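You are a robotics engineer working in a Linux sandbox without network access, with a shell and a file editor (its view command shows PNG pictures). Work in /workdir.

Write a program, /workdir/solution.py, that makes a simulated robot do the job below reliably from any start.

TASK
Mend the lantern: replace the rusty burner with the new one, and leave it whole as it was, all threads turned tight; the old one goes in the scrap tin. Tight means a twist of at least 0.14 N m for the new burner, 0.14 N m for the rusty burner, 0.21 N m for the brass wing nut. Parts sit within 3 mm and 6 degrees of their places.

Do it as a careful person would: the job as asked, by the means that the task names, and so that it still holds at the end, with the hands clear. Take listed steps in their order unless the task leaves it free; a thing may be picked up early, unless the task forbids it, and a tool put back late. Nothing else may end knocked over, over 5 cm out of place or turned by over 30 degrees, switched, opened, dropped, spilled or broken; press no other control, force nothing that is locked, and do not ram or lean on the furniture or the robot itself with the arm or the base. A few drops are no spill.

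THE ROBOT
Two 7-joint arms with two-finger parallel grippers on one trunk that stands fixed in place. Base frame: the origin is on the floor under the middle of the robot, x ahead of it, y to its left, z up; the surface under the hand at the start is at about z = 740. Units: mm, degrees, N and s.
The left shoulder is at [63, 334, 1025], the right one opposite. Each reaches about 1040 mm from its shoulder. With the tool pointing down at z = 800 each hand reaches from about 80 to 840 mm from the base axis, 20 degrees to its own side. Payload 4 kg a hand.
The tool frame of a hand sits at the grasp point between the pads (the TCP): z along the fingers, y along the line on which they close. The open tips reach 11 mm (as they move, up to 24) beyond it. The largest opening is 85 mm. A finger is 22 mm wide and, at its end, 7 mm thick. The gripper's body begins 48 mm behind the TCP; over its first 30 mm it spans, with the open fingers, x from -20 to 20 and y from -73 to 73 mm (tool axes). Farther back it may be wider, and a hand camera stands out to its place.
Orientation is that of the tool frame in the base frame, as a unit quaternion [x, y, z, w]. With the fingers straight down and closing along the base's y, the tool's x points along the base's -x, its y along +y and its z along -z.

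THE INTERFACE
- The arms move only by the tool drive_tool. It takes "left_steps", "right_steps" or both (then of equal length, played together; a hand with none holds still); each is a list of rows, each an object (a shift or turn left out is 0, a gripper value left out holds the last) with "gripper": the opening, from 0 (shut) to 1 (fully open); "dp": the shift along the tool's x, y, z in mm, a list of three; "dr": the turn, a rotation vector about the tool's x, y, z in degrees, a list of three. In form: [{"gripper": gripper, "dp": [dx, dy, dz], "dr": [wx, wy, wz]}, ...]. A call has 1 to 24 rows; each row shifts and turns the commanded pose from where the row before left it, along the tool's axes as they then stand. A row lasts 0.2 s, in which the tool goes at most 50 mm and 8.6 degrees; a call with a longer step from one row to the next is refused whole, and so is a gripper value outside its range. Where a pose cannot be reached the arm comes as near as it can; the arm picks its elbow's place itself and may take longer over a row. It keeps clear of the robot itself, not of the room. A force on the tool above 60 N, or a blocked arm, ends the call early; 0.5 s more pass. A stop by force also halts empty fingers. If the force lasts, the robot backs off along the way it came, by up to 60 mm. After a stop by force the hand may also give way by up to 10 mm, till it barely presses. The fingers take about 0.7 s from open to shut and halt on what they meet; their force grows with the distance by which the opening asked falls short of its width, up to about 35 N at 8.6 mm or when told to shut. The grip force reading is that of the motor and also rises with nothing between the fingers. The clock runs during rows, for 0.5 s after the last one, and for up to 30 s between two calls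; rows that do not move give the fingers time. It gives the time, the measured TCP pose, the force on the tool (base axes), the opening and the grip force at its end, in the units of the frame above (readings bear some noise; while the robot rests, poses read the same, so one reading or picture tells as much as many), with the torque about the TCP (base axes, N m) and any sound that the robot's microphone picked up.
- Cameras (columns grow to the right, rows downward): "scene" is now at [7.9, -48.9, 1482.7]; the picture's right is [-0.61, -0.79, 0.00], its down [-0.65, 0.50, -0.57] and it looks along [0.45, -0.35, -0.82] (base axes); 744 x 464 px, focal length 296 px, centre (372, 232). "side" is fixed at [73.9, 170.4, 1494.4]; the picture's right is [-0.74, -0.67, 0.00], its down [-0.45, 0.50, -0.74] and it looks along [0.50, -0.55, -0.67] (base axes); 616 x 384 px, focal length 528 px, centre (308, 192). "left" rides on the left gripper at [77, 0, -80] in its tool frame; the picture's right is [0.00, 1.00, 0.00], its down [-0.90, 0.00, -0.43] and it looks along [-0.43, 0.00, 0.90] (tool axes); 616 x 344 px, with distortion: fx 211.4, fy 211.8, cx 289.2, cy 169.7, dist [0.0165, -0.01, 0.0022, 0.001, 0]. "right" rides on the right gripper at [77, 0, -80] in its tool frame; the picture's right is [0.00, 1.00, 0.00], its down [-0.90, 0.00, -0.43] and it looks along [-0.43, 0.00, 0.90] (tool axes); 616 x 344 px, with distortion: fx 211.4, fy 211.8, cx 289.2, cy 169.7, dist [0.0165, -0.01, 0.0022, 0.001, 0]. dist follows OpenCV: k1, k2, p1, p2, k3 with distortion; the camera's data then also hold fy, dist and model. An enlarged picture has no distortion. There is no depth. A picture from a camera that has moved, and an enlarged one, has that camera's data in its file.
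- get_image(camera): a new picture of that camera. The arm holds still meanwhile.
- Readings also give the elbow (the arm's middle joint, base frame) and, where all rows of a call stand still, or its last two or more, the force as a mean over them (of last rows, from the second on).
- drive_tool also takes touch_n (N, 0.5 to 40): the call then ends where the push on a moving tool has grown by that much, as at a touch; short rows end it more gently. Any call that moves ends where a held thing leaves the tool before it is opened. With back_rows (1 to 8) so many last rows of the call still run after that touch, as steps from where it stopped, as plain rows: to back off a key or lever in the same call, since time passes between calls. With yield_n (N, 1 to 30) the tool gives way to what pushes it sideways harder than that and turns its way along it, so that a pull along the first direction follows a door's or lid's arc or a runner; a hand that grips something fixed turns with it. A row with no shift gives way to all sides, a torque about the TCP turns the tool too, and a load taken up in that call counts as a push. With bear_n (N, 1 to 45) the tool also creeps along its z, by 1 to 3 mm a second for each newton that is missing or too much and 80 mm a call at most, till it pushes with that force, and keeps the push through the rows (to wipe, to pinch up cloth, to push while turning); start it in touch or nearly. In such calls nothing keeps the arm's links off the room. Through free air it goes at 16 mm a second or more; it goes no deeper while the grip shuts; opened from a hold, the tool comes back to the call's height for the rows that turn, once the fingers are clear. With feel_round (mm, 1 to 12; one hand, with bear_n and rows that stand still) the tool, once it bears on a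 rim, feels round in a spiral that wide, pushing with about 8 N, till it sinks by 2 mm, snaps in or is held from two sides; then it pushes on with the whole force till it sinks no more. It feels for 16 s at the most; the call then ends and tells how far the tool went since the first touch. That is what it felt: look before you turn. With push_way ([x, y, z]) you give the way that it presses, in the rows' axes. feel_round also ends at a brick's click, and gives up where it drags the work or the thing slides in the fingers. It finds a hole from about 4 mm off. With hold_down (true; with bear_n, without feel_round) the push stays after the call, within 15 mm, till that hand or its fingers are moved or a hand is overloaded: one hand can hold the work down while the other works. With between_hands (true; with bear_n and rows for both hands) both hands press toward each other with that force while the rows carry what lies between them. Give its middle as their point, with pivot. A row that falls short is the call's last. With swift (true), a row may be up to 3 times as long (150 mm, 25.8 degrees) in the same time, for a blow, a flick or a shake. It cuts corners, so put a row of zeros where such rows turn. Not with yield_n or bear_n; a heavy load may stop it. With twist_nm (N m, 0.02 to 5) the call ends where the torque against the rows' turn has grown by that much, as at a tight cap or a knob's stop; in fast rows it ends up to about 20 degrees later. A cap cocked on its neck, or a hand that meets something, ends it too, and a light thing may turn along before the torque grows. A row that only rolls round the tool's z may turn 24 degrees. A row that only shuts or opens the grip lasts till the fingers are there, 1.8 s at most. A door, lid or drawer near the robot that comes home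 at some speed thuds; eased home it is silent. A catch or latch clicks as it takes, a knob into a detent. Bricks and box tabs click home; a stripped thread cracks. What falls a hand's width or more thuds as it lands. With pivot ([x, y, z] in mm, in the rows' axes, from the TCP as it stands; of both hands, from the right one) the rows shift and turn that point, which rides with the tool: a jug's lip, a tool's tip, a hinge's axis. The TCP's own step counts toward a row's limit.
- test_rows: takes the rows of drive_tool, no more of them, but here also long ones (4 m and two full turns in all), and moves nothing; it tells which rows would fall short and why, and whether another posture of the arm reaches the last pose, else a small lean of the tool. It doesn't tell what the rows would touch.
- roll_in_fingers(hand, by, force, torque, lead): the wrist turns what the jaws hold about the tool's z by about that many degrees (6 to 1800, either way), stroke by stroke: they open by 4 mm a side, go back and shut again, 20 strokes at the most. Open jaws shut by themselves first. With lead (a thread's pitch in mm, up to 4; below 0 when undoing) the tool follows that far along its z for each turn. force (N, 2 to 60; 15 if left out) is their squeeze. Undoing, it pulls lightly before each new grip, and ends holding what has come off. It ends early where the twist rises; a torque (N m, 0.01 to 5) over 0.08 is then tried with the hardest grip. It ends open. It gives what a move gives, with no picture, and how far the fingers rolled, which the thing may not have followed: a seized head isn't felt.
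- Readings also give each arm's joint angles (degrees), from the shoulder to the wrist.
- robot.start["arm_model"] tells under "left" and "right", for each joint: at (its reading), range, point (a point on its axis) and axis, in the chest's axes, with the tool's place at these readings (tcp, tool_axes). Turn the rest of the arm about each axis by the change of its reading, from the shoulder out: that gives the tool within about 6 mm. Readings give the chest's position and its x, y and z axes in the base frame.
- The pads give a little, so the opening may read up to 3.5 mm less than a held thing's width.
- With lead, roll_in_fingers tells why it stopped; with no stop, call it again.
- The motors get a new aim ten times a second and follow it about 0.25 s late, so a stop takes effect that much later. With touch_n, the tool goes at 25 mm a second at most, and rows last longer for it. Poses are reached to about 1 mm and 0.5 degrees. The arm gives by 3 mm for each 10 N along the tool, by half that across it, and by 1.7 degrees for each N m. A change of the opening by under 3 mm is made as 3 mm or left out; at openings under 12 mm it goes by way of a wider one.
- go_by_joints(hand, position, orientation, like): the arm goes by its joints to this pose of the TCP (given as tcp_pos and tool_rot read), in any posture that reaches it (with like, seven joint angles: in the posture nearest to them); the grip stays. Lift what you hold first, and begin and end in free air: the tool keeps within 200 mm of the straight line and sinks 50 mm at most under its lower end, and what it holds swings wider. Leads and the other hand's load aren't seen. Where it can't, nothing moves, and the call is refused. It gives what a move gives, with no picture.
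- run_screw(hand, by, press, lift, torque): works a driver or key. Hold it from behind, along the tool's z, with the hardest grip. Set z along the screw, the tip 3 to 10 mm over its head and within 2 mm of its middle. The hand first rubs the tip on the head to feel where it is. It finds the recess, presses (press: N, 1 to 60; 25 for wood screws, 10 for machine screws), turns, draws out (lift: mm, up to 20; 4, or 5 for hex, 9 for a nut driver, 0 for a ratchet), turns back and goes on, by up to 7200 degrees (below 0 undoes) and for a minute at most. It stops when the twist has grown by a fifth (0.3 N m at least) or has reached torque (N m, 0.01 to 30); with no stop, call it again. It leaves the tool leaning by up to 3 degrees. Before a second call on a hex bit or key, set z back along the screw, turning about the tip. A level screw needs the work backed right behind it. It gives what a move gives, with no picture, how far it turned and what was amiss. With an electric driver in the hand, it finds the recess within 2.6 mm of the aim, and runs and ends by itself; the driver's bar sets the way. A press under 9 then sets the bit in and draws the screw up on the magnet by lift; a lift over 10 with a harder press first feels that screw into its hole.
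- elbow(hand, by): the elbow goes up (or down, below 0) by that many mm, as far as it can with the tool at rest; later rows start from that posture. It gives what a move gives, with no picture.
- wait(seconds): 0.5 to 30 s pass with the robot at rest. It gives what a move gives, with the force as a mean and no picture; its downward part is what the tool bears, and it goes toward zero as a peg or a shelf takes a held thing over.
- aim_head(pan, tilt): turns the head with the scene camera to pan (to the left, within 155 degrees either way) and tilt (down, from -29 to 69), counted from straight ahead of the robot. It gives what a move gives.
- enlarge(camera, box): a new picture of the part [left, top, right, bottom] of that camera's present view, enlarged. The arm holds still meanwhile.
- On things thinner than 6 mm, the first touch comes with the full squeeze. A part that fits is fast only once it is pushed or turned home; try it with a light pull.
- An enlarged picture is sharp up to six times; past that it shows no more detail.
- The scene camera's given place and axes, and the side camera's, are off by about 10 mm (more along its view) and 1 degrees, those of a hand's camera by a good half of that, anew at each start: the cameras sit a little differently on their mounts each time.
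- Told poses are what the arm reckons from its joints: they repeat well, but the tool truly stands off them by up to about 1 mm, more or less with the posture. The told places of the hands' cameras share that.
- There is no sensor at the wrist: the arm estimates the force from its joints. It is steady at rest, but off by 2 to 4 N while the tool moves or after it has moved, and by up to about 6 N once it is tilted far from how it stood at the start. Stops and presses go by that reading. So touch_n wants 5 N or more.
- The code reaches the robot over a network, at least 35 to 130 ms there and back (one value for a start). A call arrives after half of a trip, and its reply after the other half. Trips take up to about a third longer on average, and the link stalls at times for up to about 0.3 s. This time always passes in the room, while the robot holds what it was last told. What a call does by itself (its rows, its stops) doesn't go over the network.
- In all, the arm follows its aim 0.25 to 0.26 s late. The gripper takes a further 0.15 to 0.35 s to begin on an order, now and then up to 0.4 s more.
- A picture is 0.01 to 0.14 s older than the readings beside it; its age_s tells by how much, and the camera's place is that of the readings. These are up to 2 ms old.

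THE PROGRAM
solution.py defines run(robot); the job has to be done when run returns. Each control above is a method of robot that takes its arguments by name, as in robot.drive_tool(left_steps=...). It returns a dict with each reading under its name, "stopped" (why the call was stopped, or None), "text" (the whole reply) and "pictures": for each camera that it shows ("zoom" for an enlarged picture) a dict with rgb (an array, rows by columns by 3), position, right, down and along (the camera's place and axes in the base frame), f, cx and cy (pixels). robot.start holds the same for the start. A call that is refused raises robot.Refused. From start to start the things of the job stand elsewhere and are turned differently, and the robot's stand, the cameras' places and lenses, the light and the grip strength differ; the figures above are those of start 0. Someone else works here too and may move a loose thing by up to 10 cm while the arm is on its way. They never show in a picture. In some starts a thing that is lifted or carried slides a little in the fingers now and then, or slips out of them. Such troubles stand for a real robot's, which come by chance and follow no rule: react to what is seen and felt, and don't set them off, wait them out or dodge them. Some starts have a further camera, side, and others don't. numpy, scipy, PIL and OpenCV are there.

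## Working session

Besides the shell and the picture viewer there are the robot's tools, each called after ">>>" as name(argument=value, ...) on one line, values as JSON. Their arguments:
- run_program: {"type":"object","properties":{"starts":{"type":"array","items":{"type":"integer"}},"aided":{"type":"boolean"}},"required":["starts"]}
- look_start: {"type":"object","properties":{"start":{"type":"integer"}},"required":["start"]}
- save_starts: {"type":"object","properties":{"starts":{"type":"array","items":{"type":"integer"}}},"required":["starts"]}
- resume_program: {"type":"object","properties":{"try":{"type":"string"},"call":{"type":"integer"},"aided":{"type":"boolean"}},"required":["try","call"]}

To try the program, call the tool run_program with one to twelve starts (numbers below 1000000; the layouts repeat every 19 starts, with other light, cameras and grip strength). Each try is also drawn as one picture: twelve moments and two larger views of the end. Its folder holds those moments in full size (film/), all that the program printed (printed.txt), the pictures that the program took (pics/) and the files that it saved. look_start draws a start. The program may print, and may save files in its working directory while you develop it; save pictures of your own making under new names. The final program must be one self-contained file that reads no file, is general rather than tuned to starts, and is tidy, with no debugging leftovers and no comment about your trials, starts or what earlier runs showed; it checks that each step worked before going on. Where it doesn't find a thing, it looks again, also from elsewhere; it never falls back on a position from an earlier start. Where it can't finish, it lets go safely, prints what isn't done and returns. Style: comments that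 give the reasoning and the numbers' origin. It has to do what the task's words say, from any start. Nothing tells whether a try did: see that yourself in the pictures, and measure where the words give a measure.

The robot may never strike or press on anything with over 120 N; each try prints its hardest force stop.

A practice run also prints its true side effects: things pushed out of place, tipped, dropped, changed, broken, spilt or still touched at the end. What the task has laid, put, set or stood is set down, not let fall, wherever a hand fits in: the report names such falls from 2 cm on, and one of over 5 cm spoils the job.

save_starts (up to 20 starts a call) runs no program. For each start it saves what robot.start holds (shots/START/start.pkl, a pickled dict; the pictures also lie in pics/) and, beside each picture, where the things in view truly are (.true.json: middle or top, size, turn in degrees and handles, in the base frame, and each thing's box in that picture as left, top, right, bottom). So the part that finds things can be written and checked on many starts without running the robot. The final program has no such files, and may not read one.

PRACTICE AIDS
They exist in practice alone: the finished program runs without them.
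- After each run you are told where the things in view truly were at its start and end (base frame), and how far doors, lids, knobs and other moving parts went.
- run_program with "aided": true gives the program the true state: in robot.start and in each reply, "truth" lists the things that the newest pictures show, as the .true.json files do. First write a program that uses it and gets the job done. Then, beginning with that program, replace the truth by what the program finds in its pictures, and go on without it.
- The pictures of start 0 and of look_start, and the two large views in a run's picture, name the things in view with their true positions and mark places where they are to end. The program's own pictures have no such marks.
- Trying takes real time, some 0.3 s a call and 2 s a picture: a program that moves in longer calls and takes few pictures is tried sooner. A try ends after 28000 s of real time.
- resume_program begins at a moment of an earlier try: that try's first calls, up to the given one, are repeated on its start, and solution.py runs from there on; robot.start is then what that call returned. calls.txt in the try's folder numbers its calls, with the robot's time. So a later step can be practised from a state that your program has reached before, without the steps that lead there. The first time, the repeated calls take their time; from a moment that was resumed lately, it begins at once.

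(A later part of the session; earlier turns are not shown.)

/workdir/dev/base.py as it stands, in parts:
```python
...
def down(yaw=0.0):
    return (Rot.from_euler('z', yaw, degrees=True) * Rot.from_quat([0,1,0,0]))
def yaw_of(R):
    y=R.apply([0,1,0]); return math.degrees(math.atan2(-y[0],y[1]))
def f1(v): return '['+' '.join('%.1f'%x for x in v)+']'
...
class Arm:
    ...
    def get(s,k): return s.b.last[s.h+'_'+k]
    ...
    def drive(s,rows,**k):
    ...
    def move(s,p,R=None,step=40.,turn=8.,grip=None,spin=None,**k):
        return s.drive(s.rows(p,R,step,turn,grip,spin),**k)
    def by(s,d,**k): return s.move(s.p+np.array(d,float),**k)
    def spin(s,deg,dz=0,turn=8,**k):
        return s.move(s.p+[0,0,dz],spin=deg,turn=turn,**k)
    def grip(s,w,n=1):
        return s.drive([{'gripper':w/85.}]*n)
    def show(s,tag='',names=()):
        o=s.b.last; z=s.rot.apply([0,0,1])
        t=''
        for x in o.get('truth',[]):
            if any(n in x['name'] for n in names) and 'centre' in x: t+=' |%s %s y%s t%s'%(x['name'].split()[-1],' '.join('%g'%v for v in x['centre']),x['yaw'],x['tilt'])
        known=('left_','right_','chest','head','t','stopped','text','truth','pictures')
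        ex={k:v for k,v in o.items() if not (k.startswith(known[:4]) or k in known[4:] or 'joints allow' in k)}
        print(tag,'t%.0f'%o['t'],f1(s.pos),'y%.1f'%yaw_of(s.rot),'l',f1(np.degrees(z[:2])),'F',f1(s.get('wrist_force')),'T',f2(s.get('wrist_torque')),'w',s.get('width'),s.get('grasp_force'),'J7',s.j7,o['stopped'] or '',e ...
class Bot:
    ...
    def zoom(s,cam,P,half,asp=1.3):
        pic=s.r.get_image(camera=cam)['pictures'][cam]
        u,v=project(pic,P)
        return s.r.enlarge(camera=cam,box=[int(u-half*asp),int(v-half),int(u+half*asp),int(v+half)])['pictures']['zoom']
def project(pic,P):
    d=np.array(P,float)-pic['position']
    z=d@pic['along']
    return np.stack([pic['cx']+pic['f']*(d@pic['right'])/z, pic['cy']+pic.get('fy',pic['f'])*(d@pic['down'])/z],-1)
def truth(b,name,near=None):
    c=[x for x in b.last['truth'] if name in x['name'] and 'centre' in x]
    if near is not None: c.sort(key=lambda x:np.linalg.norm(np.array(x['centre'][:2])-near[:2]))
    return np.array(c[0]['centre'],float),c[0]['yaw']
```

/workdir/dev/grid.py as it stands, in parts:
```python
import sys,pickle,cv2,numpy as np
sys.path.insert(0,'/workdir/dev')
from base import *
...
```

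>>> run_program(starts=[0], aided=true)

```text
start 0: the program ran to its end; ended at 208 s after 143 calls; force stops 0; side effects: lantern nut1 is still touched; picture: runs/006_start0/film.png
truly, at the start (base frame, mm): lantern tank middle [519.0, -271.0, 820.0], turned -95.0 degrees; globe cup middle [519.0, -271.0, 805.0], turned -95.0 degrees; glass globe middle [519.0, -271.0, 842.0], turned -95.0 degrees; lantern hood middle [519.0, -271.0, 913.0], turned -95.0 degrees; new burner middle [530.0, -48.0, 759.0], turned -162.0 degrees; brass wing nut middle [524.0, -211.0, 896.0], turned -95.0 degrees; brass wing nut middle [514.0, -331.0, 896.0], turned -95.0 degrees; rusty burner middle [519.0, -271.0, 802.0], turned -95.0 degrees; scrap tin top [575.0, -450.0, 744.0], turned -90.0 degrees
truly, at the end (base frame, mm): lantern tank middle [500.0, -286.0, 820.0], turned -81.0 degrees; globe cup middle [500.0, -286.0, 805.0], turned -81.0 degrees; glass globe middle [501.0, -284.0, 842.0], turned -82.0 degrees; lantern hood middle [500.0, -286.0, 913.0], turned -81.0 degrees; new burner middle [530.0, -48.0, 759.0], turned -162.0 degrees; brass wing nut middle [491.0, -226.0, 896.0], turned -81.0 degrees; brass wing nut middle [509.0, -345.0, 906.0], turned -117.0 degrees; rusty burner middle [500.0, -286.0, 802.0], turned -81.0 degrees; scrap tin top [575.0, -450.0, 744.0], turned -90.0 degrees; scrap tin middle [575.0, -450.0, 757.0], turned -90.0 degrees; fork bracket middle [510.0, 292.0, 802.0], turned -90.0 degrees; lantern leaflet middle [835.0, -544.0, 873.0], turned -96.0 degrees; fork bracket middle [585.0, 292.0, 802.0], turned -90.0 degrees
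.9 35.2 J7 35.7    |nut 497 -225 896 y-83.0 t0 |nut 512 -344 900 y63.0 t0
   el [308.0, -581.9, 1253.0]
s11 t133 [512.1 -344.1 918.2] y-95.2 l [0.4 -0.1] F [0.6 -0.3 -0.8] T [-0.26 -0.06 -0.07] w 12.9 35.0 J7 35.2    |nut 494 -227 896 y-82.0 t0 |nut 512 -345 901 y-117.0 t0
   el [309.1, -584.0, 1249.1]
   pull t134 [512.1 -343.1 918.4] y-95.2 l [0.4 -0.1] F [0.2 0.1 -3.5] T [-0.15 -0.26 0.01] w 12.9 34.5 J7 35.2    |nut 494 -226 896 y-82.0 t0 |nut 512 -344 901 y-117.0 t0
    [503.0, -285.0, 820.0] 0
s12 t145 [512.2 -345.8 919.2] y-95.1 l [0.3 -0.2] F [-0.6 -0.3 -0.2] T [-0.19 -0.12 -0.07] w 12.9 34.9 J7 35.2    |nut 494 -229 896 y-82.0 t0 |nut 512 -347 901 y63.0 t0
   el [310.2, -585.9, 1246.1]
s13 t156 [512.1 -346.5 919.3] y-95.2 l [0.2 -0.1] F [1.7 -1.5 2.4] T [-0.02 -0.08 0.03] w 12.9 35.0 J7 35.0    |nut 494 -228 896 y-81.0 t0 |nut 512 -346 901 y-117.0 t0
   el [310.8, -588.0, 1243.0]
   pull t157 [511.5 -345.7 920.3] y-95.2 l [0.0 0.0] F [-0.3 -1.2 -0.7] T [-0.04 -0.08 0.01] w 12.9 34.6 J7 35.0    |nut 494 -227 896 y-82.0 t0 |nut 511 -346 902 y-117.0 t0
    [503.0, -287.0, 820.0] 0
s14 t170 [511.5 -344.7 919.1] y-94.8 l [0.1 -0.2] F [-0.3 -1.0 1.1] T [-0.28 -0.14 -0.02] w 12.9 34.6 J7 34.6    |nut 493 -227 896 y-81.0 t0 |nut 511 -345 901 y63.0 t0
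   el [314.0, -587.8, 1239.0]
s15 t181 [511.4 -345.4 918.8] y-94.9 l [0.3 -0.2] F [-0.2 -0.6 -1.0] T [-0.21 -0.14 0.04] w 12.9 34.9 J7 34.1    |nut 493 -229 896 y-81.0 t0 |nut 511 -347 901 y-118.0 t1
   el [314.1, -589.8, 1235.9]
   pull t182 [511.2 -343.9 920.8] y-94.9 l [0.2 -0.3] F [1.2 -0.4 -1.0] T [0.03 0.14 0.02] w 12.9 34.8 J7 34.2    |nut 492 -227 896 y-81.0 t0 |nut 511 -345 903 y-117.0 t0
    [502.0, -287.0, 820.0] 0
s16 t194 [510.1 -344.4 919.3] y-94.9 l [0.0 0.0] F [0.1 -1.2 -1.1] T [-0.07 -0.07 -0.11] w 12.9 34.6 J7 33.8    |nut 492 -227 896 y-81.0 t0 |nut 510 -345 901 y63.0 t0
   el [315.8, -591.1, 1233.0]
s17 t206 [509.1 -344.5 919.1] y-94.9 l [0.2 -0.3] F [0.4 -0.4 0.6] T [-0.21 0.03 0.10] w 12.9 35.1 J7 33.2    |nut 491 -227 896 y-81.0 t0 |nut 509 -345 901 y-117.0 t0
   el [315.8, -593.0, 1231.1]
   pull t207 [509.6 -345.2 920.5] y-94.9 l [0.2 -0.2] F [0.0 2.1 -0.7] T [-0.11 0.03 0.04] w 12.9 35.0 J7 33.5    |nut 491 -226 896 y-81.0 t0 |nut 510 -345 903 y-117.0 t0
    [500.0, -286.0, 820.0] 0
   pull2 t208 [509.3 -345.1 923.9] y-94.9 l [0.2 -0.2] F [-0.8 1.8 -1.4] T [-0.36 -0.12 -0.12] w 12.9 34.9 J7 33.6    |nut 491 -226 896 y-81.0 t0 |nut 509 -345 906 y-117.0 t0
    [500.0, -286.0, 820.0] 0
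```

```bash
cd /workdir/runs/006*; cut -c1-250 printed.txt | sed 's/ l \[[^]]*\]//; s/|nut 52[^|]*//; s/ T \[[^]]*\]//' | grep -v "   el" | head -70; grep "  el" printed.txt | sed -n '1p;5p;10p;$p'; head -20 calls.txt
```

```text
s0 t12 [513.7 -331.6 915.0] y-94.9 F [-1.4 0.3 2.8] w 13.9 35.1 J7 40.2    |nut 513 -333 896 y85.0 t0
s1 t22 [513.4 -332.5 914.3] y-94.9 F [0.1 -1.6 -0.1] w 13.9 34.2 J7 39.3    |nut 519 -213 896 y-93.0 t0 |nut 513 -333 897 y-95.0 t0
s2 t34 [513.5 -334.1 915.7] y-94.9 F [0.8 0.8 2.2] w 13.9 35.1 J7 39.1    |nut 517 -215 896 y-92.0 t0 |nut 513 -335 897 y84.0 t0
s3 t44 [513.7 -336.7 915.3] y-94.8 F [-1.3 -0.3 -0.2] w 13.9 34.7 J7 38.6    |nut 514 -217 896 y-90.0 t0 |nut 514 -337 898 y-97.0 t0
s4 t55 [513.1 -337.7 916.2] y-94.9 F [0.9 -0.6 -0.2] w 13.9 34.7 J7 38.2    |nut 511 -218 896 y-89.0 t0 |nut 513 -338 898 y82.0 t0
s5 t65 [513.3 -338.2 916.4] y-94.9 F [-1.5 -2.3 1.3] w 13.9 34.5 J7 37.7    |nut 509 -219 896 y-88.0 t0 |nut 513 -339 898 y-100.0 t0
   pull t66 [512.6 -337.0 916.7] y-94.9 F [-0.7 0.4 -2.9] w 13.9 34.8 J7 37.7    |nut 509 -218 896 y-88.0 t0 |nut 512 -338 899 y-100.0 t0
    [511.0, -278.0, 820.0] 0
s6 t77 [513.9 -339.8 916.4] y-95.2 F [-0.7 0.6 1.4] w 13.9 34.5 J7 37.1    |nut 506 -220 896 y-86.0 t0 |nut 514 -340 899 y79.0 t0
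s7 t87 [513.0 -339.0 917.6] y-94.9 F [-0.9 0.2 0.7] w 13.6 34.5 J7 36.7    |nut 504 -220 896 y-86.0 t0 |nut 513 -340 899 y-103.0 t0
   pull t88 [512.7 -338.3 917.7] y-94.9 F [-1.3 1.2 -0.9] w 13.6 34.3 J7 36.8    |nut 504 -219 896 y-86.0 t0 |nut 513 -339 899 y-104.0 t0
    [508.0, -279.0, 820.0] 0
s8 t99 [513.2 -341.0 917.8] y-94.9 F [-1.7 -0.3 0.0] w 13.3 35.2 J7 36.7    |nut 502 -223 896 y-85.0 t0 |nut 513 -342 900 y65.0 t0
s9 t109 [513.3 -341.6 918.6] y-94.8 F [-1.1 -0.3 0.4] w 12.9 34.6 J7 36.3    |nut 499 -223 896 y-83.0 t0 |nut 514 -342 900 y-117.0 t0
   pull t110 [512.6 -339.8 918.6] y-94.9 F [-0.5 0.1 -2.7] w 12.9 34.6 J7 36.1    |nut 499 -221 896 y-83.0 t0 |nut 512 -340 900 y-117.0 t0
    [506.0, -281.0, 820.0] 0
s10 t121 [512.2 -342.9 918.3] y-95.1 F [0.2 -1.5 0.3] w 12.9 35.2 J7 35.7    |nut 497 -225 896 y-83.0 t0 |nut 512 -344 900 y63.0 t0
s11 t133 [512.1 -344.1 918.2] y-95.2 F [0.6 -0.3 -0.8] w 12.9 35.0 J7 35.2    |nut 494 -227 896 y-82.0 t0 |nut 512 -345 901 y-117.0 t0
   pull t134 [512.1 -343.1 918.4] y-95.2 F [0.2 0.1 -3.5] w 12.9 34.5 J7 35.2    |nut 494 -226 896 y-82.0 t0 |nut 512 -344 901 y-117.0 t0
    [503.0, -285.0, 820.0] 0
s12 t145 [512.2 -345.8 919.2] y-95.1 F [-0.6 -0.3 -0.2] w 12.9 34.9 J7 35.2    |nut 494 -229 896 y-82.0 t0 |nut 512 -347 901 y63.0 t0
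s13 t156 [512.1 -346.5 919.3] y-95.2 F [1.7 -1.5 2.4] w 12.9 35.0 J7 35.0    |nut 494 -228 896 y-81.0 t0 |nut 512 -346 901 y-117.0 t0
   pull t157 [511.5 -345.7 920.3] y-95.2 F [-0.3 -1.2 -0.7] w 12.9 34.6 J7 35.0    |nut 494 -227 896 y-82.0 t0 |nut 511 -346 902 y-117.0 t0
    [503.0, -287.0, 820.0] 0
s14 t170 [511.5 -344.7 919.1] y-94.8 F [-0.3 -1.0 1.1] w 12.9 34.6 J7 34.6    |nut 493 -227 896 y-81.0 t0 |nut 511 -345 901 y63.0 t0
s15 t181 [511.4 -345.4 918.8] y-94.9 F [-0.2 -0.6 -1.0] w 12.9 34.9 J7 34.1    |nut 493 -229 896 y-81.0 t0 |nut 511 -347 901 y-118.0 t1
   pull t182 [511.2 -343.9 920.8] y-94.9 F [1.2 -0.4 -1.0] w 12.9 34.8 J7 34.2    |nut 492 -227 896 y-81.0 t0 |nut 511 -345 903 y-117.0 t0
    [502.0, -287.0, 820.0] 0
s16 t194 [510.1 -344.4 919.3] y-94.9 F [0.1 -1.2 -1.1] w 12.9 34.6 J7 33.8    |nut 492 -227 896 y-81.0 t0 |nut 510 -345 901 y63.0 t0
s17 t206 [509.1 -344.5 919.1] y-94.9 F [0.4 -0.4 0.6] w 12.9 35.1 J7 33.2    |nut 491 -227 896 y-81.0 t0 |nut 509 -345 901 y-117.0 t0
   pull t207 [509.6 -345.2 920.5] y-94.9 F [0.0 2.1 -0.7] w 12.9 35.0 J7 33.5    |nut 491 -226 896 y-81.0 t0 |nut 510 -345 903 y-117.0 t0
    [500.0, -286.0, 820.0] 0
   pull2 t208 [509.3 -345.1 923.9] y-94.9 F [-0.8 1.8 -1.4] w 12.9 34.9 J7 33.6    |nut 491 -226 896 y-81.0 t0 |nut 509 -345 906 y-117.0 t0
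    [500.0, -286.0, 820.0] 0
   el [298.9, -551.0, 1291.9]
   el [301.9, -565.9, 1276.1]
   el [308.0, -579.1, 1257.0]
   el [315.8, -593.0, 1231.1]
1 2.5 s drive_tool
2 5.3 s drive_tool
3 6.3 s drive_tool
4 7.1 s drive_tool
5 8.2 s drive_tool
6 11.5 s drive_tool
7 12.7 s drive_tool
8 13.4 s drive_tool
9 16.2 s drive_tool
10 17.0 s drive_tool
11 17.8 s drive_tool
12 19.0 s drive_tool
13 22.5 s drive_tool
14 24.4 s drive_tool
15 25.2 s drive_tool
16 28.0 s drive_tool
17 28.7 s drive_tool
18 29.5 s drive_tool
19 30.7 s drive_tool
20 33.7 s drive_tool
```

```bash
cd /workdir; cat >> dev/base.py <<'E'
E
cat > dev/tools.py <<'E'
import sys,json,cv2,numpy as np
sys.path.insert(0,'/workdir/dev')
from base import *
def load(f):
    j=json.load(open(f[:-4]+'.json')); p={k:(np.array(v,float) if isinstance(v,list) else v) for k,v in j.items()}
    p['rgb']=cv2.imread(f)[...,::-1].copy(); return p
def rect(pic,O,U,V,ur,vr,S=8,step=5):
    uu,vv=np.meshgrid(np.arange(ur[0],ur[1],1/S),np.arange(vr[1],vr[0],-1/S))
    P=np.array(O,float)+uu[...,None]*np.array(U)+vv[...,None]*np.array(V)
    uv=project(pic,P).astype(np.float32)
    im=cv2.remap(pic['rgb'][...,::-1].copy(),uv[...,0],uv[...,1],cv2.INTER_CUBIC)
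    g=im.copy()
    for u in range(int(np.ceil(ur[0]/step))*step,int(ur[1]),step):
        x=int(round((u-ur[0])*S)); cv2.line(g,(x,0),(x,9999),(0,255,0),1)
        if u%(2*step)==0: cv2.putText(im,str(u),(x+2,12),0,0.45,(0,255,255),1); cv2.putText(g,str(u),(x+2,12),0,0.45,(0,255,255),1)
    for v in range(int(np.ceil(vr[0]/step))*step,int(vr[1]),step):
        y=int(round((vr[1]-v)*S)); cv2.line(g,(0,y),(9999,y),(0,255,0),1)
        if v%(2*step)==0: cv2.putText(im,str(v),(0,y-2),0,0.45,(0,255,255),1); cv2.putText(g,str(v),(0,y-2),0,0.45,(0,255,255),1)
    return cv2.addWeighted(im,0.65,g,0.35,0)
E
python3 - <<'E'
import sys; sys.path.insert(0,'/workdir/dev')
from tools import *
a=np.radians(-95); U=[np.cos(a),np.sin(a),0]
p=load('runs/002_start0/pics/022_zoom.png')
im=rect(p,[519,-271,0],U,[0,0,1],(-85,85),(860,960),S=10)
cv2.imwrite('/tmp/m.jpg',im)
E
```

```text
(no output)
```

View /tmp/m.jpg

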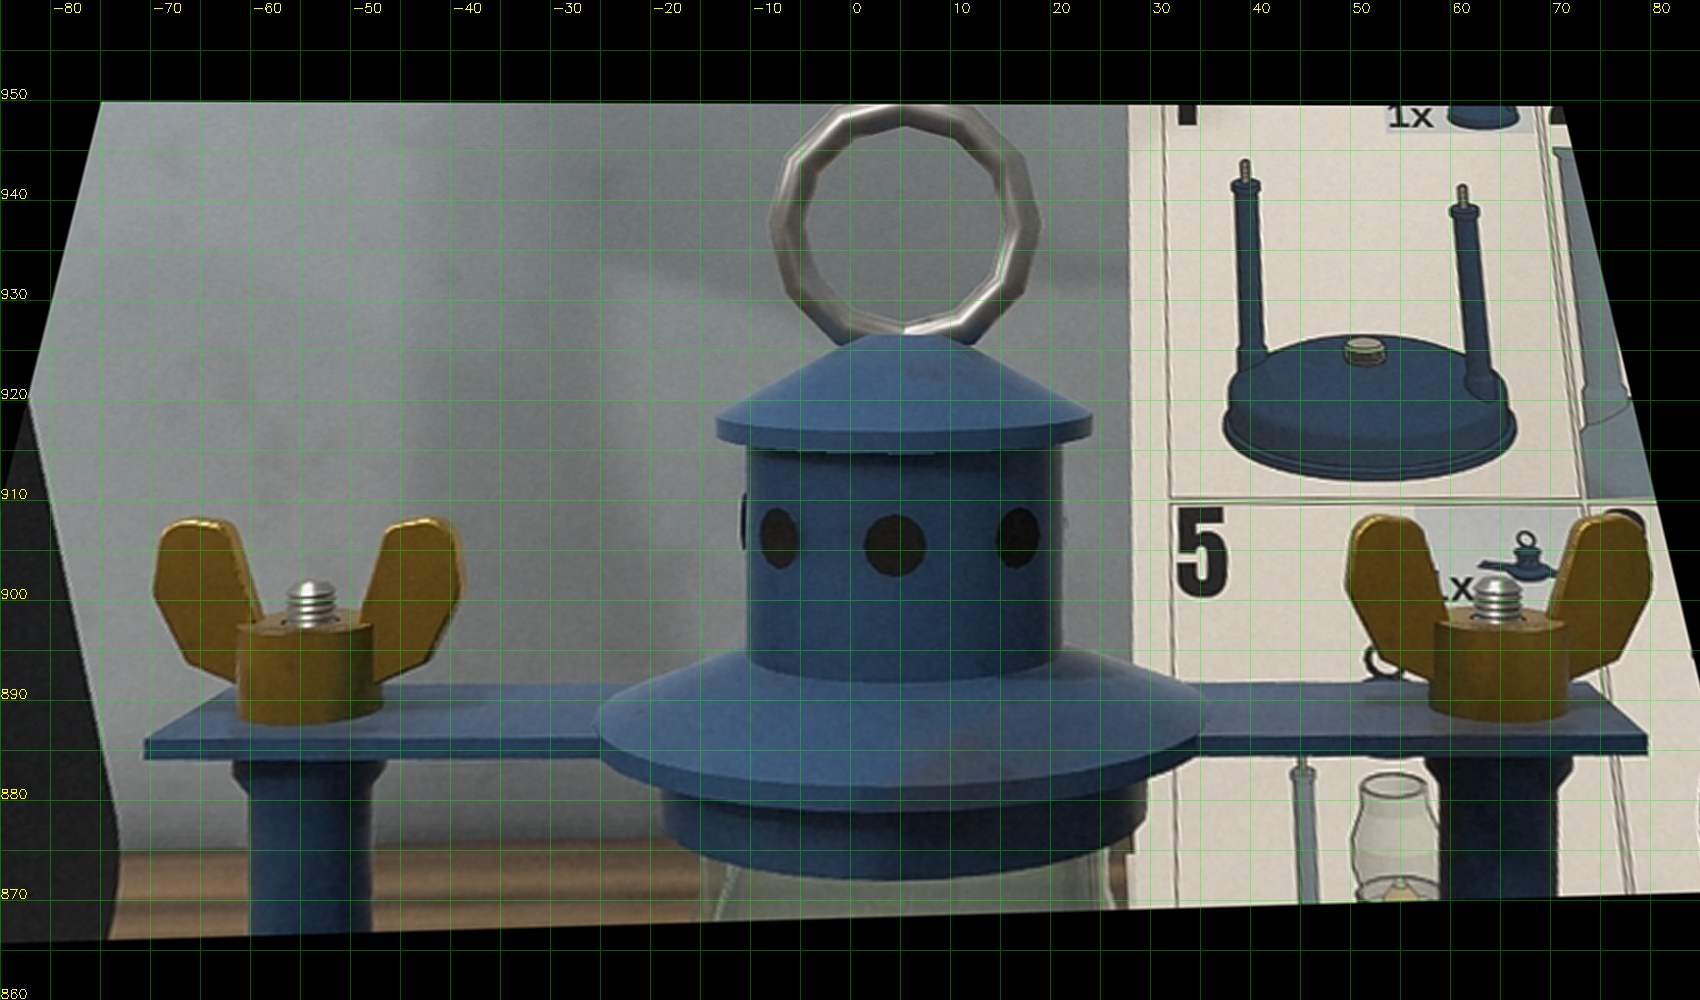

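```bash
cd /workdir; python3 - <<'E'
import sys; sys.path.insert(0,'/workdir/dev')
from tools import *
ims=[]
for s in (0,1,3,4,6,8,10,11,12,13,15,18):
    p=load(f'shots/{s}/pics/000_scene.png')
    im=rect(p,[0,0,740],[0,-1,0],[1,0,0],(-450,850),(100,1100),S=0.36,step=100)
    cv2.putText(im,str(s),(30,40),0,0.8,(0,0,255),2); ims.append(im)
cv2.imwrite('/tmp/m.jpg',np.vstack([np.hstack(ims[i*4:i*4+4]) for i in range(3)]))
E
```

```text
(no output)
```

View /tmp/m.jpg

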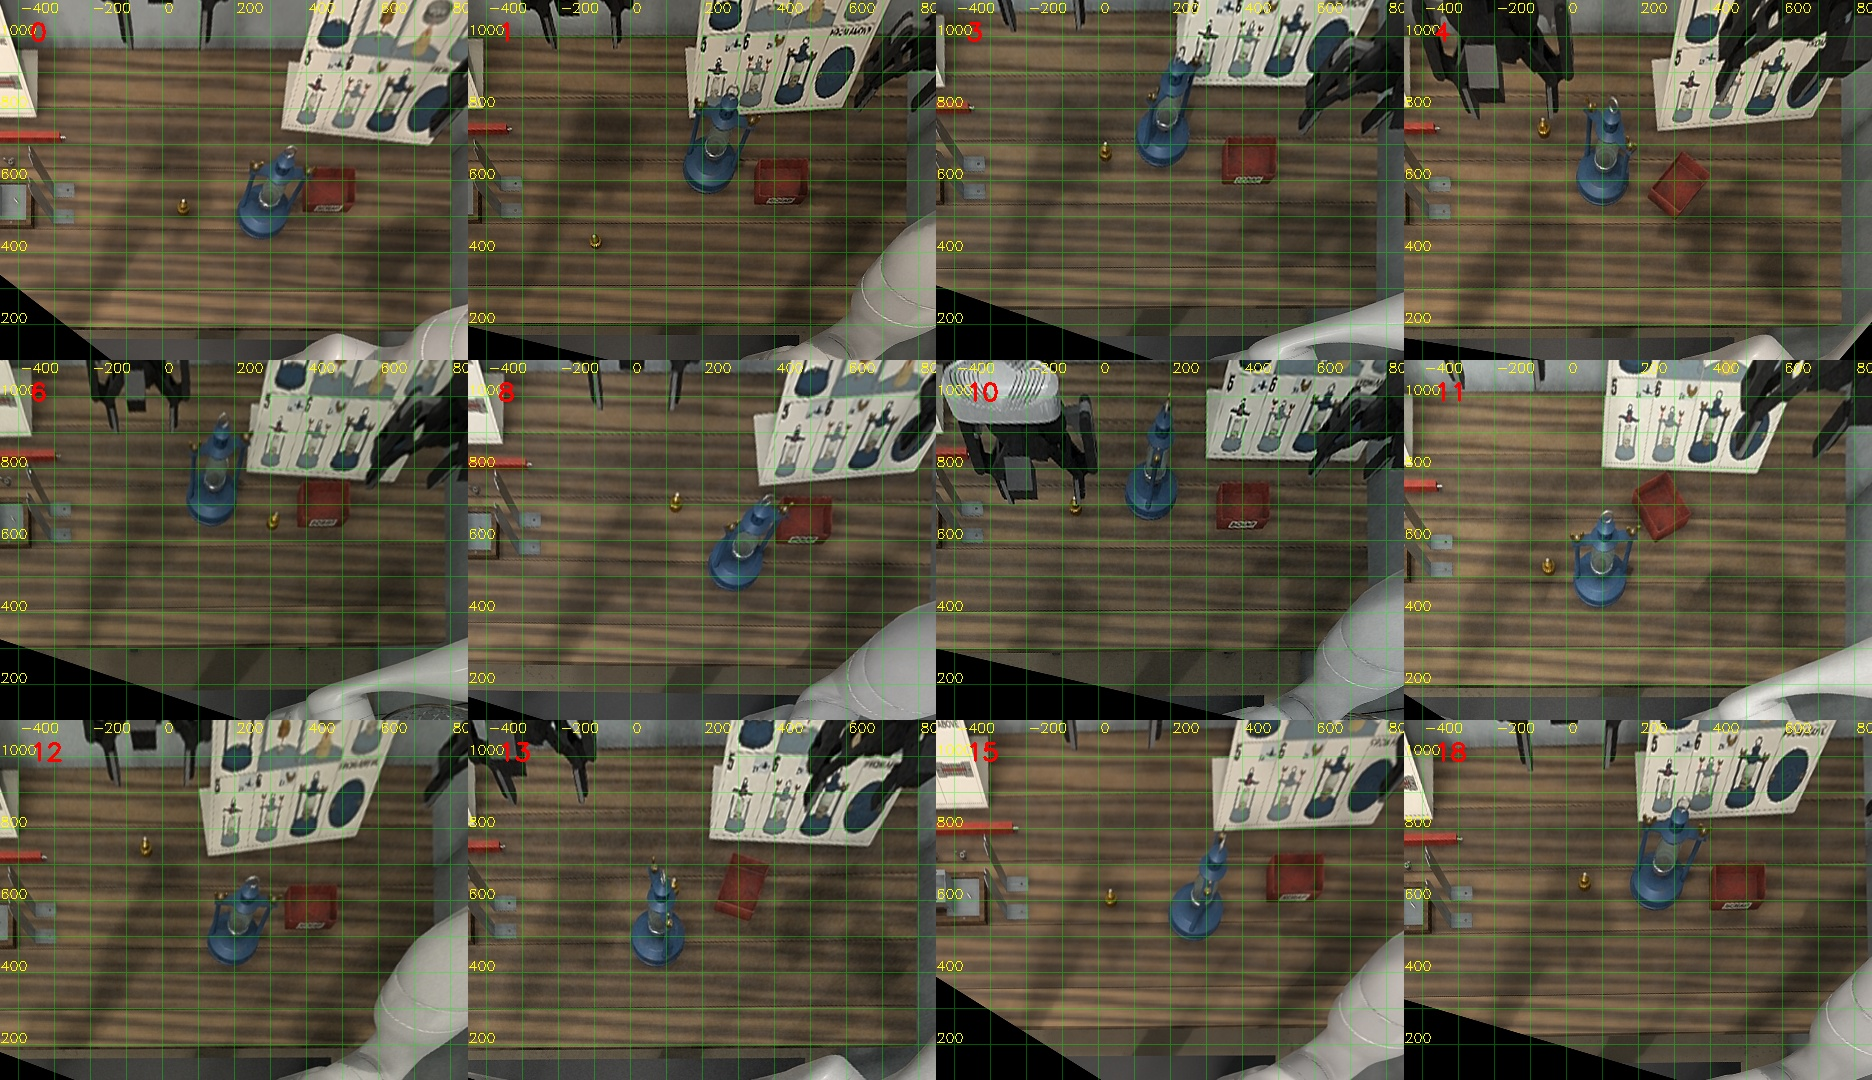

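```bash
cd /workdir; cat dev/base.py > solution.py; cat >> solution.py <<'E'
def tank(b):
    tk=[x for x in b.last['truth'] if 'tank' in x['name']][0]; return tk
def sh(A,tag):
    b=A.b; tk=tank(b)
    c,y=truth(b,'nut',A.pos)
    print(tag,'y%.1f'%yaw_of(A.rot),f1(A.pos),'F',f1(A.get('wrist_force')),'Tz',A.get('wrist_torque')[2],'w',A.get('width'),'| nut',c,y,'tank',tk['centre'],tk['yaw'],tk['tilt'],b.last['stopped'] or '',[l for l in b.last['text'].split('\n') if 'sound' in l or 'crack' in l])
def run(robot):
    b=Bot(robot); A=b.R; N=('nut',)
    b.L.move([400,300,1150])
    P=np.array([514,-331.,0])
    A.move(P+[0,0,1000],spin=85+180,grip=24)
    A.move(P+[0,0,934]); A.move(P+[0,0,912]); A.grip(0); sh(A,'grip')
    for i in range(10):
        A.spin(-3); sh(A,'cw')
    for i in range(6):
        o=A.drive([{'dr':[0,0,1.5]}]*2+[{'dr':[0,0,0]}]*2,bear_n=15); sh(A,'bear15')
    for i in range(10):
        o=A.drive([{'dr':[0,0,1.5]}]*2+[{'dr':[0,0,0]}]*2,bear_n=35); sh(A,'bear35')
    print(o['text'][:900])
    A.grip(24); sh(A,'open'); A.by([0,0,30]); sh(A,'up')
E
```

```text
(no output)
```

>>> run_program(starts=[0], aided=true)

```text
start 0: the program ran to its end; ended at 47 s after 34 calls; force stops 0; side effects: none; picture: runs/007_start0/film.png
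truly, at the start (base frame, mm): lantern tank middle [519.0, -271.0, 820.0], turned -95.0 degrees; globe cup middle [519.0, -271.0, 805.0], turned -95.0 degrees; glass globe middle [519.0, -271.0, 842.0], turned -95.0 degrees; lantern hood middle [519.0, -271.0, 913.0], turned -95.0 degrees; new burner middle [530.0, -48.0, 759.0], turned -162.0 degrees; brass wing nut middle [524.0, -211.0, 896.0], turned -95.0 degrees; brass wing nut middle [514.0, -331.0, 896.0], turned -95.0 degrees; rusty burner middle [519.0, -271.0, 802.0], turned -95.0 degrees; scrap tin top [575.0, -450.0, 744.0], turned -90.0 degrees
truly, at the end (base frame, mm): lantern tank middle [522.0, -271.0, 820.0], turned -97.0 degrees; globe cup middle [522.0, -271.0, 805.0], turned -97.0 degrees; glass globe middle [522.0, -271.0, 842.0], turned -97.0 degrees; lantern hood middle [522.0, -271.0, 913.0], turned -97.0 degrees; new burner middle [530.0, -48.0, 759.0], turned -162.0 degrees; brass wing nut middle [529.0, -211.0, 896.0], turned -97.0 degrees; brass wing nut middle [515.0, -330.0, 896.0], turned -150.0 degrees; rusty burner middle [522.0, -271.0, 802.0], turned -97.0 degrees; scrap tin top [575.0, -450.0, 744.0], turned -90.0 degrees; scrap tin middle [575.0, -450.0, 757.0], turned -90.0 degrees; fork bracket middle [510.0, 292.0, 802.0], turned -90.0 degrees; lantern leaflet middle [835.0, -544.0, 873.0], turned -96.0 degrees; fork bracket middle [585.0, 292.0, 802.0], turned -90.0 degrees
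3 | nut [ 514. -330.  896.] -122.0 tank [521.0, -271.0, 820.0] -96.0 0  []
bear35 y-148.9 [514.3 -330.2 910.2] F [-8.7 0.5 34.2] Tz 0.15 w 12.9 | nut [ 514. -330.  896.] -126.0 tank [521.0, -271.0, 820.0] -96.0 0  []
bear35 y-151.8 [514.5 -330.3 910.2] F [-7.8 0.2 32.7] Tz 0.01 w 12.9 | nut [ 515. -331.  896.] -129.0 tank [521.0, -271.0, 820.0] -96.0 0  []
bear35 y-154.6 [514.7 -330.1 910.2] F [-10.3 1.7 34.2] Tz 0.13 w 12.9 | nut [ 515. -330.  896.] -131.0 tank [521.0, -271.0, 820.0] -96.0 0  []
bear35 y-157.6 [514.9 -330.2 910.1] F [-9.2 1.1 35.3] Tz 0.04 w 12.9 | nut [ 515. -330.  896.] -134.0 tank [521.0, -271.0, 820.0] -96.0 0  []
bear35 y-160.5 [515.1 -330.2 910.1] F [-9.0 0.8 34.8] Tz 0.11 w 12.9 | nut [ 515. -330.  896.] -137.0 tank [522.0, -271.0, 820.0] -96.0 0  []
bear35 y-163.8 [515.2 -330.1 910.1] F [-7.1 0.7 34.9] Tz 0.26 w 12.9 | nut [ 515. -330.  896.] -141.0 tank [522.0, -271.0, 820.0] -96.0 0  []
bear35 y-166.7 [515.3 -330.1 910.1] F [-6.4 1.3 33.9] Tz 0.12 w 12.9 | nut [ 515. -330.  896.] -144.0 tank [522.0, -271.0, 820.0] -96.0 0  []
bear35 y-169.9 [515.4 -330.0 910.0] F [-7.4 2.2 37.8] Tz 0.1 w 12.9 | nut [ 515. -330.  896.] -147.0 tank [522.0, -271.0, 820.0] -97.0 0  []
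bear35 y-172.7 [515.5 -330.0 909.9] F [-8.6 1.9 37.7] Tz 0.22 w 12.9 | nut [ 515. -330.  896.] -150.0 tank [522.0, -271.0, 820.0] -97.0 0  []
t: 44.3
left_tcp_pos: [399.8, 299.9, 1150.6]
left_tool_rot: [0.0, 1.0, 0.0, 0.0]
left_wrist_force: [0.5, 0.0, 0.6]
left_mean force: [0.63, -0.01, 0.7]
left_wrist_torque: [0.19, -0.06, -0.1]
left_width: 85.3
left_grasp_force: 0.0
left_joint angles: [5.1, 3.8, 0.2, 83.4, 0.0, 92.8, 175.1]
left_elbow: [87.8, 332.9, 1445.1]
right_tcp_pos: [515.5, -330.0, 909.9]
right_tool_rot: [0.998, 0.064, 0.007, 0.001]
right_wrist_force: [-8.6, 1.9, 37.7]
right_mean force: [-7.53, 1.78, 35.5]
right_wrist_torque: [-0.35, 0.15, 0.22]
right_width: 12.9
right_grasp_force: 34.6
right_joint angles: [-8.8, 28.2, -12.7, 97.1, 7.5, 54.7, 0.7]
right_elbow: [254.9, -366.0, 1395.9]
right joints allow a turn about the tool's z of: [240.0, -220.0]
chest position: [-0.9, 0.6, 1024.8]
chest axes: [[1.0, 0.0, 0.0008], [0.0, 1.0, -0.0004], [-0.0008, 0.0004, 1.0]]
head pan, tilt: [-37.5, 55.2]
open y-172.7 [515.5 -330.8 910.4] F [0.4 -1.0 1.5] Tz 0.04 w 24.1 | nut [ 515. -330.  896.] -150.0 tank [522.0, -271.0, 820.0] -97.0 0  []
up y-173.0 [514.5 -331.6 919.8] F [-1.2 1.4 -1.0] Tz 0.02 w 24.1 | nut [ 515. -330.  896.] -150.0 tank [522.0, -271.0, 820.0] -97.0 0  []
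```

```bash
cd /workdir/runs/007*; head -17 printed.txt
```

```text
grip y-94.9 [513.5 -331.0 911.7] F [0.7 0.6 1.1] Tz 0.11 w 13.9 | nut [ 513. -331.  896.] -95.0 tank [518.0, -271.0, 820.0] -95.0 0  []
cw y-97.9 [513.4 -331.0 911.7] F [-0.6 0.7 0.1] Tz 0.0 w 13.9 | nut [ 513. -331.  896.] -98.0 tank [518.0, -271.0, 820.0] -95.0 0  []
cw y-100.9 [513.2 -331.0 911.7] F [0.4 1.6 0.9] Tz 0.16 w 13.9 | nut [ 513. -331.  896.] -101.0 tank [518.0, -271.0, 820.0] -95.0 0  []
cw y-103.9 [513.1 -331.0 911.7] F [-1.4 2.2 -0.9] Tz 0.03 w 13.9 | nut [ 513. -331.  896.] -103.0 tank [518.0, -271.0, 820.0] -95.0 0  []
cw y-106.7 [513.2 -330.9 911.7] F [-1.3 -0.3 -0.6] Tz 0.15 w 13.9 | nut [ 513. -331.  896.] -103.0 tank [519.0, -271.0, 820.0] -95.0 0  []
cw y-110.0 [513.5 -330.4 911.7] F [0.5 0.8 0.4] Tz -0.09 w 13.9 | nut [ 513. -330.  896.] -103.0 tank [519.0, -271.0, 820.0] -95.0 0  []
cw y-112.8 [513.4 -330.6 911.7] F [-0.6 0.8 0.3] Tz 0.09 w 13.6 | nut [ 513. -330.  896.] -103.0 tank [519.0, -271.0, 820.0] -95.0 0  []
cw y-115.7 [513.4 -330.7 911.7] F [-1.1 0.9 -0.7] Tz 0.07 w 13.6 | nut [ 513. -330.  896.] -103.0 tank [519.0, -271.0, 820.0] -95.0 0  []
cw y-118.9 [513.3 -330.4 911.6] F [-0.3 1.8 0.7] Tz -0.07 w 13.6 | nut [ 513. -330.  896.] -103.0 tank [519.0, -271.0, 820.0] -95.0 0  []
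cw y-122.1 [513.5 -330.8 911.6] F [-1.2 0.9 0.2] Tz 0.12 w 13.3 | nut [ 514. -331.  896.] -103.0 tank [519.0, -271.0, 820.0] -95.0 0  []
cw y-124.7 [513.5 -330.7 911.6] F [-0.5 1.4 0.2] Tz 0.07 w 12.9 | nut [ 514. -331.  896.] -103.0 tank [519.0, -271.0, 820.0] -95.0 0  []
bear15 y-128.0 [513.5 -330.7 911.5] F [-3.6 1.8 13.8] Tz 0.27 w 12.9 | nut [ 514. -331.  896.] -105.0 tank [519.0, -271.0, 820.0] -95.0 0  []
bear15 y-131.0 [513.6 -330.6 911.4] F [-4.4 1.0 14.3] Tz -0.03 w 12.9 | nut [ 514. -331.  896.] -108.0 tank [519.0, -271.0, 820.0] -95.0 0  []
bear15 y-133.8 [513.6 -330.5 911.4] F [-3.2 1.6 15.1] Tz -0.03 w 13.3 | nut [ 514. -331.  896.] -111.0 tank [519.0, -271.0, 820.0] -95.0 0  []
bear15 y-136.7 [513.7 -330.3 911.3] F [-4.3 0.7 14.1] Tz 0.04 w 13.3 | nut [ 514. -331.  896.] -113.0 tank [520.0, -271.0, 820.0] -95.0 0  []
bear15 y-139.6 [514.0 -330.6 911.2] F [-2.7 1.1 10.4] Tz 0.11 w 13.3 | nut [ 514. -330.  896.] -116.0 tank [520.0, -271.0, 820.0] -96.0 0  []
bear15 y-142.8 [514.0 -330.5 911.0] F [-4.6 0.8 16.1] Tz 0.1 w 13.3 | nut [ 514. -330.  896.] -119.0 tank [520.0, -271.0, 820.0] -96.0 0  []
```

```bash
cd /workdir; cat dev/base.py > solution.py; cat >> solution.py <<'E'
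def tank(b):
    tk=[x for x in b.last['truth'] if 'tank' in x['name']][0]; return tk
def sh(A,tag):
    b=A.b; tk=tank(b)
    c,y=truth(b,'nut',A.pos)
    print(tag,'y%.1f'%yaw_of(A.rot),f1(A.pos),'F',f1(A.get('wrist_force')),'Tz',A.get('wrist_torque')[2],'w',A.get('width'),'| nut',c[2],y,'tank',tk['yaw'],tk['tilt'],'LF',f1(b.L.get('wrist_force')),b.last['stopped'] or '',[l for l in b.last['text'].split('\n') if 'sound' in l or 'crack' in l or 'heard' in l] or '')
def run(robot):
    b=Bot(robot); A=b.R; L=b.L
    L.move([500,200,1100])
    P=np.array([514,-331.,0])
    A.move(P+[0,0,1000],spin=85+180,grip=24)
    A.move(P+[0,0,934]); A.move(P+[0,0,913]); A.grip(0); sh(A,'grip')
    for i in range(24):
        A.spin(-7.5); sh(A,'cw')
        if tank(b)['yaw']<-106: break
    q,_=truth(b,'nut',np.array([524,-211.]))
    R=Rot.from_euler('x',-60,degrees=True)*down(90)
    print(R.as_matrix().round(2))
    G=np.array([q[0],q[1]+8,835.]); z=R.apply([0,0,1])
    L.move([500,100,1050],down(90)); L.move(G-z*150,R,grip=50); L.show('L'); L.move(G,step=15); L.show('L'); L.grip(0); L.show('L')
    b.zoom('side',[519,-240,880],100)
    for i in range(24):
        A.spin(-5); sh(A,'held')
    A.grip(24); sh(A,'open'); A.by([0,0,30]); sh(A,'up')
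E
```

```text
(no output)
```

>>> run_program(starts=[0], aided=true)

```text
start 0: the program ran to its end; ended at 50 s after 45 calls; force stops 0; side effects: lantern tank is still touched; picture: runs/008_start0/film.png
truly, at the start (base frame, mm): lantern tank middle [519.0, -271.0, 820.0], turned -95.0 degrees; globe cup middle [519.0, -271.0, 805.0], turned -95.0 degrees; glass globe middle [519.0, -271.0, 842.0], turned -95.0 degrees; lantern hood middle [519.0, -271.0, 913.0], turned -95.0 degrees; new burner middle [530.0, -48.0, 759.0], turned -162.0 degrees; brass wing nut middle [524.0, -211.0, 896.0], turned -95.0 degrees; brass wing nut middle [514.0, -331.0, 896.0], turned -95.0 degrees; rusty burner middle [519.0, -271.0, 802.0], turned -95.0 degrees; scrap tin top [575.0, -450.0, 744.0], turned -90.0 degrees
truly, at the end (base frame, mm): lantern tank middle [534.0, -274.0, 820.0], turned -117.0 degrees; globe cup middle [534.0, -274.0, 805.0], turned -117.0 degrees; glass globe middle [534.0, -274.0, 842.0], turned -117.0 degrees; lantern hood middle [534.0, -274.0, 913.0], turned -117.0 degrees; new burner middle [530.0, -48.0, 759.0], turned -162.0 degrees; brass wing nut middle [561.0, -220.0, 896.0], turned -117.0 degrees; brass wing nut middle [507.0, -328.0, 896.0], turned 123.0 degrees; rusty burner middle [534.0, -274.0, 802.0], turned -117.0 degrees; scrap tin top [575.0, -450.0, 744.0], turned -90.0 degrees; scrap tin middle [575.0, -450.0, 757.0], turned -90.0 degrees; lantern leaflet middle [835.0, -544.0, 873.0], turned -96.0 degrees
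0 -148.0 tank -113.0 0 LF [2.0 0.2 1.1]  
held y-176.7 [513.6 -330.4 913.1] F [-3.2 1.3 1.1] Tz 0.38 w 13.3 | nut 896.0 -153.0 tank -113.0 0 LF [2.8 -0.5 0.8]  
held y178.3 [513.6 -330.5 913.1] F [-2.2 2.2 0.7] Tz 0.31 w 13.3 | nut 896.0 -157.0 tank -113.0 0 LF [2.8 -0.1 1.1]  
held y173.1 [513.4 -330.3 913.1] F [-1.8 2.3 0.4] Tz 0.4 w 13.3 | nut 896.0 -162.0 tank -114.0 0 LF [3.6 -0.5 0.6]  
held y168.3 [513.4 -330.2 913.1] F [-2.0 1.3 1.9] Tz 0.55 w 13.3 | nut 896.0 -167.0 tank -114.0 0 LF [3.4 -0.4 0.8]  
held y163.7 [513.3 -330.2 913.1] F [-2.0 3.3 2.3] Tz 0.39 w 13.6 | nut 896.0 -171.0 tank -114.0 0 LF [3.9 -1.0 0.8]  
held y158.4 [513.3 -330.1 913.1] F [-1.9 2.6 -0.4] Tz 0.57 w 13.6 | nut 896.0 -176.0 tank -114.0 0 LF [3.9 -0.3 1.0]  
held y153.8 [512.5 -329.8 913.0] F [-3.6 3.6 -0.6] Tz 0.62 w 13.6 | nut 896.0 179.0 tank -114.0 0 LF [4.8 -0.6 1.7]  
held y148.6 [512.6 -329.7 913.0] F [-5.2 3.4 1.2] Tz 0.64 w 13.6 | nut 896.0 174.0 tank -114.0 0 LF [4.7 -1.0 1.3]  
held y143.7 [512.7 -329.4 913.1] F [-5.6 2.6 0.0] Tz 0.75 w 13.9 | nut 896.0 170.0 tank -115.0 0 LF [4.6 -0.2 1.0]  
held y139.1 [512.7 -329.6 913.0] F [-3.1 4.1 0.3] Tz 0.77 w 13.9 | nut 896.0 165.0 tank -115.0 0 LF [5.2 -0.5 1.1]  
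held y134.2 [512.6 -328.9 913.0] F [-2.6 3.5 1.5] Tz 0.7 w 13.9 | nut 896.0 161.0 tank -115.0 0 LF [6.5 -2.2 1.0]  
held y129.1 [512.6 -329.2 913.0] F [-4.6 3.2 0.2] Tz 0.6 w 13.9 | nut 896.0 156.0 tank -115.0 0 LF [6.2 -1.4 0.9]  
held y124.3 [512.2 -328.7 913.0] F [-3.8 2.8 1.6] Tz 0.87 w 14.3 | nut 896.0 151.0 tank -115.0 0 LF [7.3 -1.9 1.2]  
held y119.3 [512.2 -328.9 913.0] F [-5.2 5.1 3.0] Tz 0.95 w 14.3 | nut 896.0 146.0 tank -116.0 0 LF [7.5 -2.0 1.2]  
held y114.7 [512.1 -328.8 913.0] F [-5.7 5.5 0.9] Tz 0.97 w 14.3 | nut 896.0 142.0 tank -116.0 0 LF [6.5 -2.8 1.9]  
held y109.8 [511.9 -328.6 913.1] F [-5.1 3.8 1.3] Tz 1.06 w 14.3 | nut 896.0 137.0 tank -116.0 0 LF [6.6 -3.3 1.0]  
held y104.8 [511.4 -328.2 913.1] F [-6.3 4.8 1.0] Tz 0.97 w 15.0 | nut 896.0 133.0 tank -116.0 0 LF [6.5 -3.3 0.3]  
held y99.7 [511.5 -328.3 913.1] F [-6.5 3.5 0.6] Tz 1.01 w 15.0 | nut 896.0 128.0 tank -116.0 0 LF [6.6 -3.6 0.5]  
held y94.9 [511.5 -328.3 913.1] F [-6.5 5.1 1.1] Tz 1.16 w 15.0 | nut 896.0 123.0 tank -116.0 0 LF [6.9 -4.0 0.5]  
open y97.0 [509.8 -327.5 913.0] F [0.0 0.1 -1.1] Tz -0.05 w 24.5 | nut 896.0 123.0 tank -117.0 0 LF [0.9 1.3 0.9]  
up y96.9 [513.7 -331.4 943.0] F [-0.9 1.3 -1.0] Tz -0.09 w 24.5 | nut 896.0 123.0 tank -117.0 0 LF [0.7 0.9 0.7]
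```

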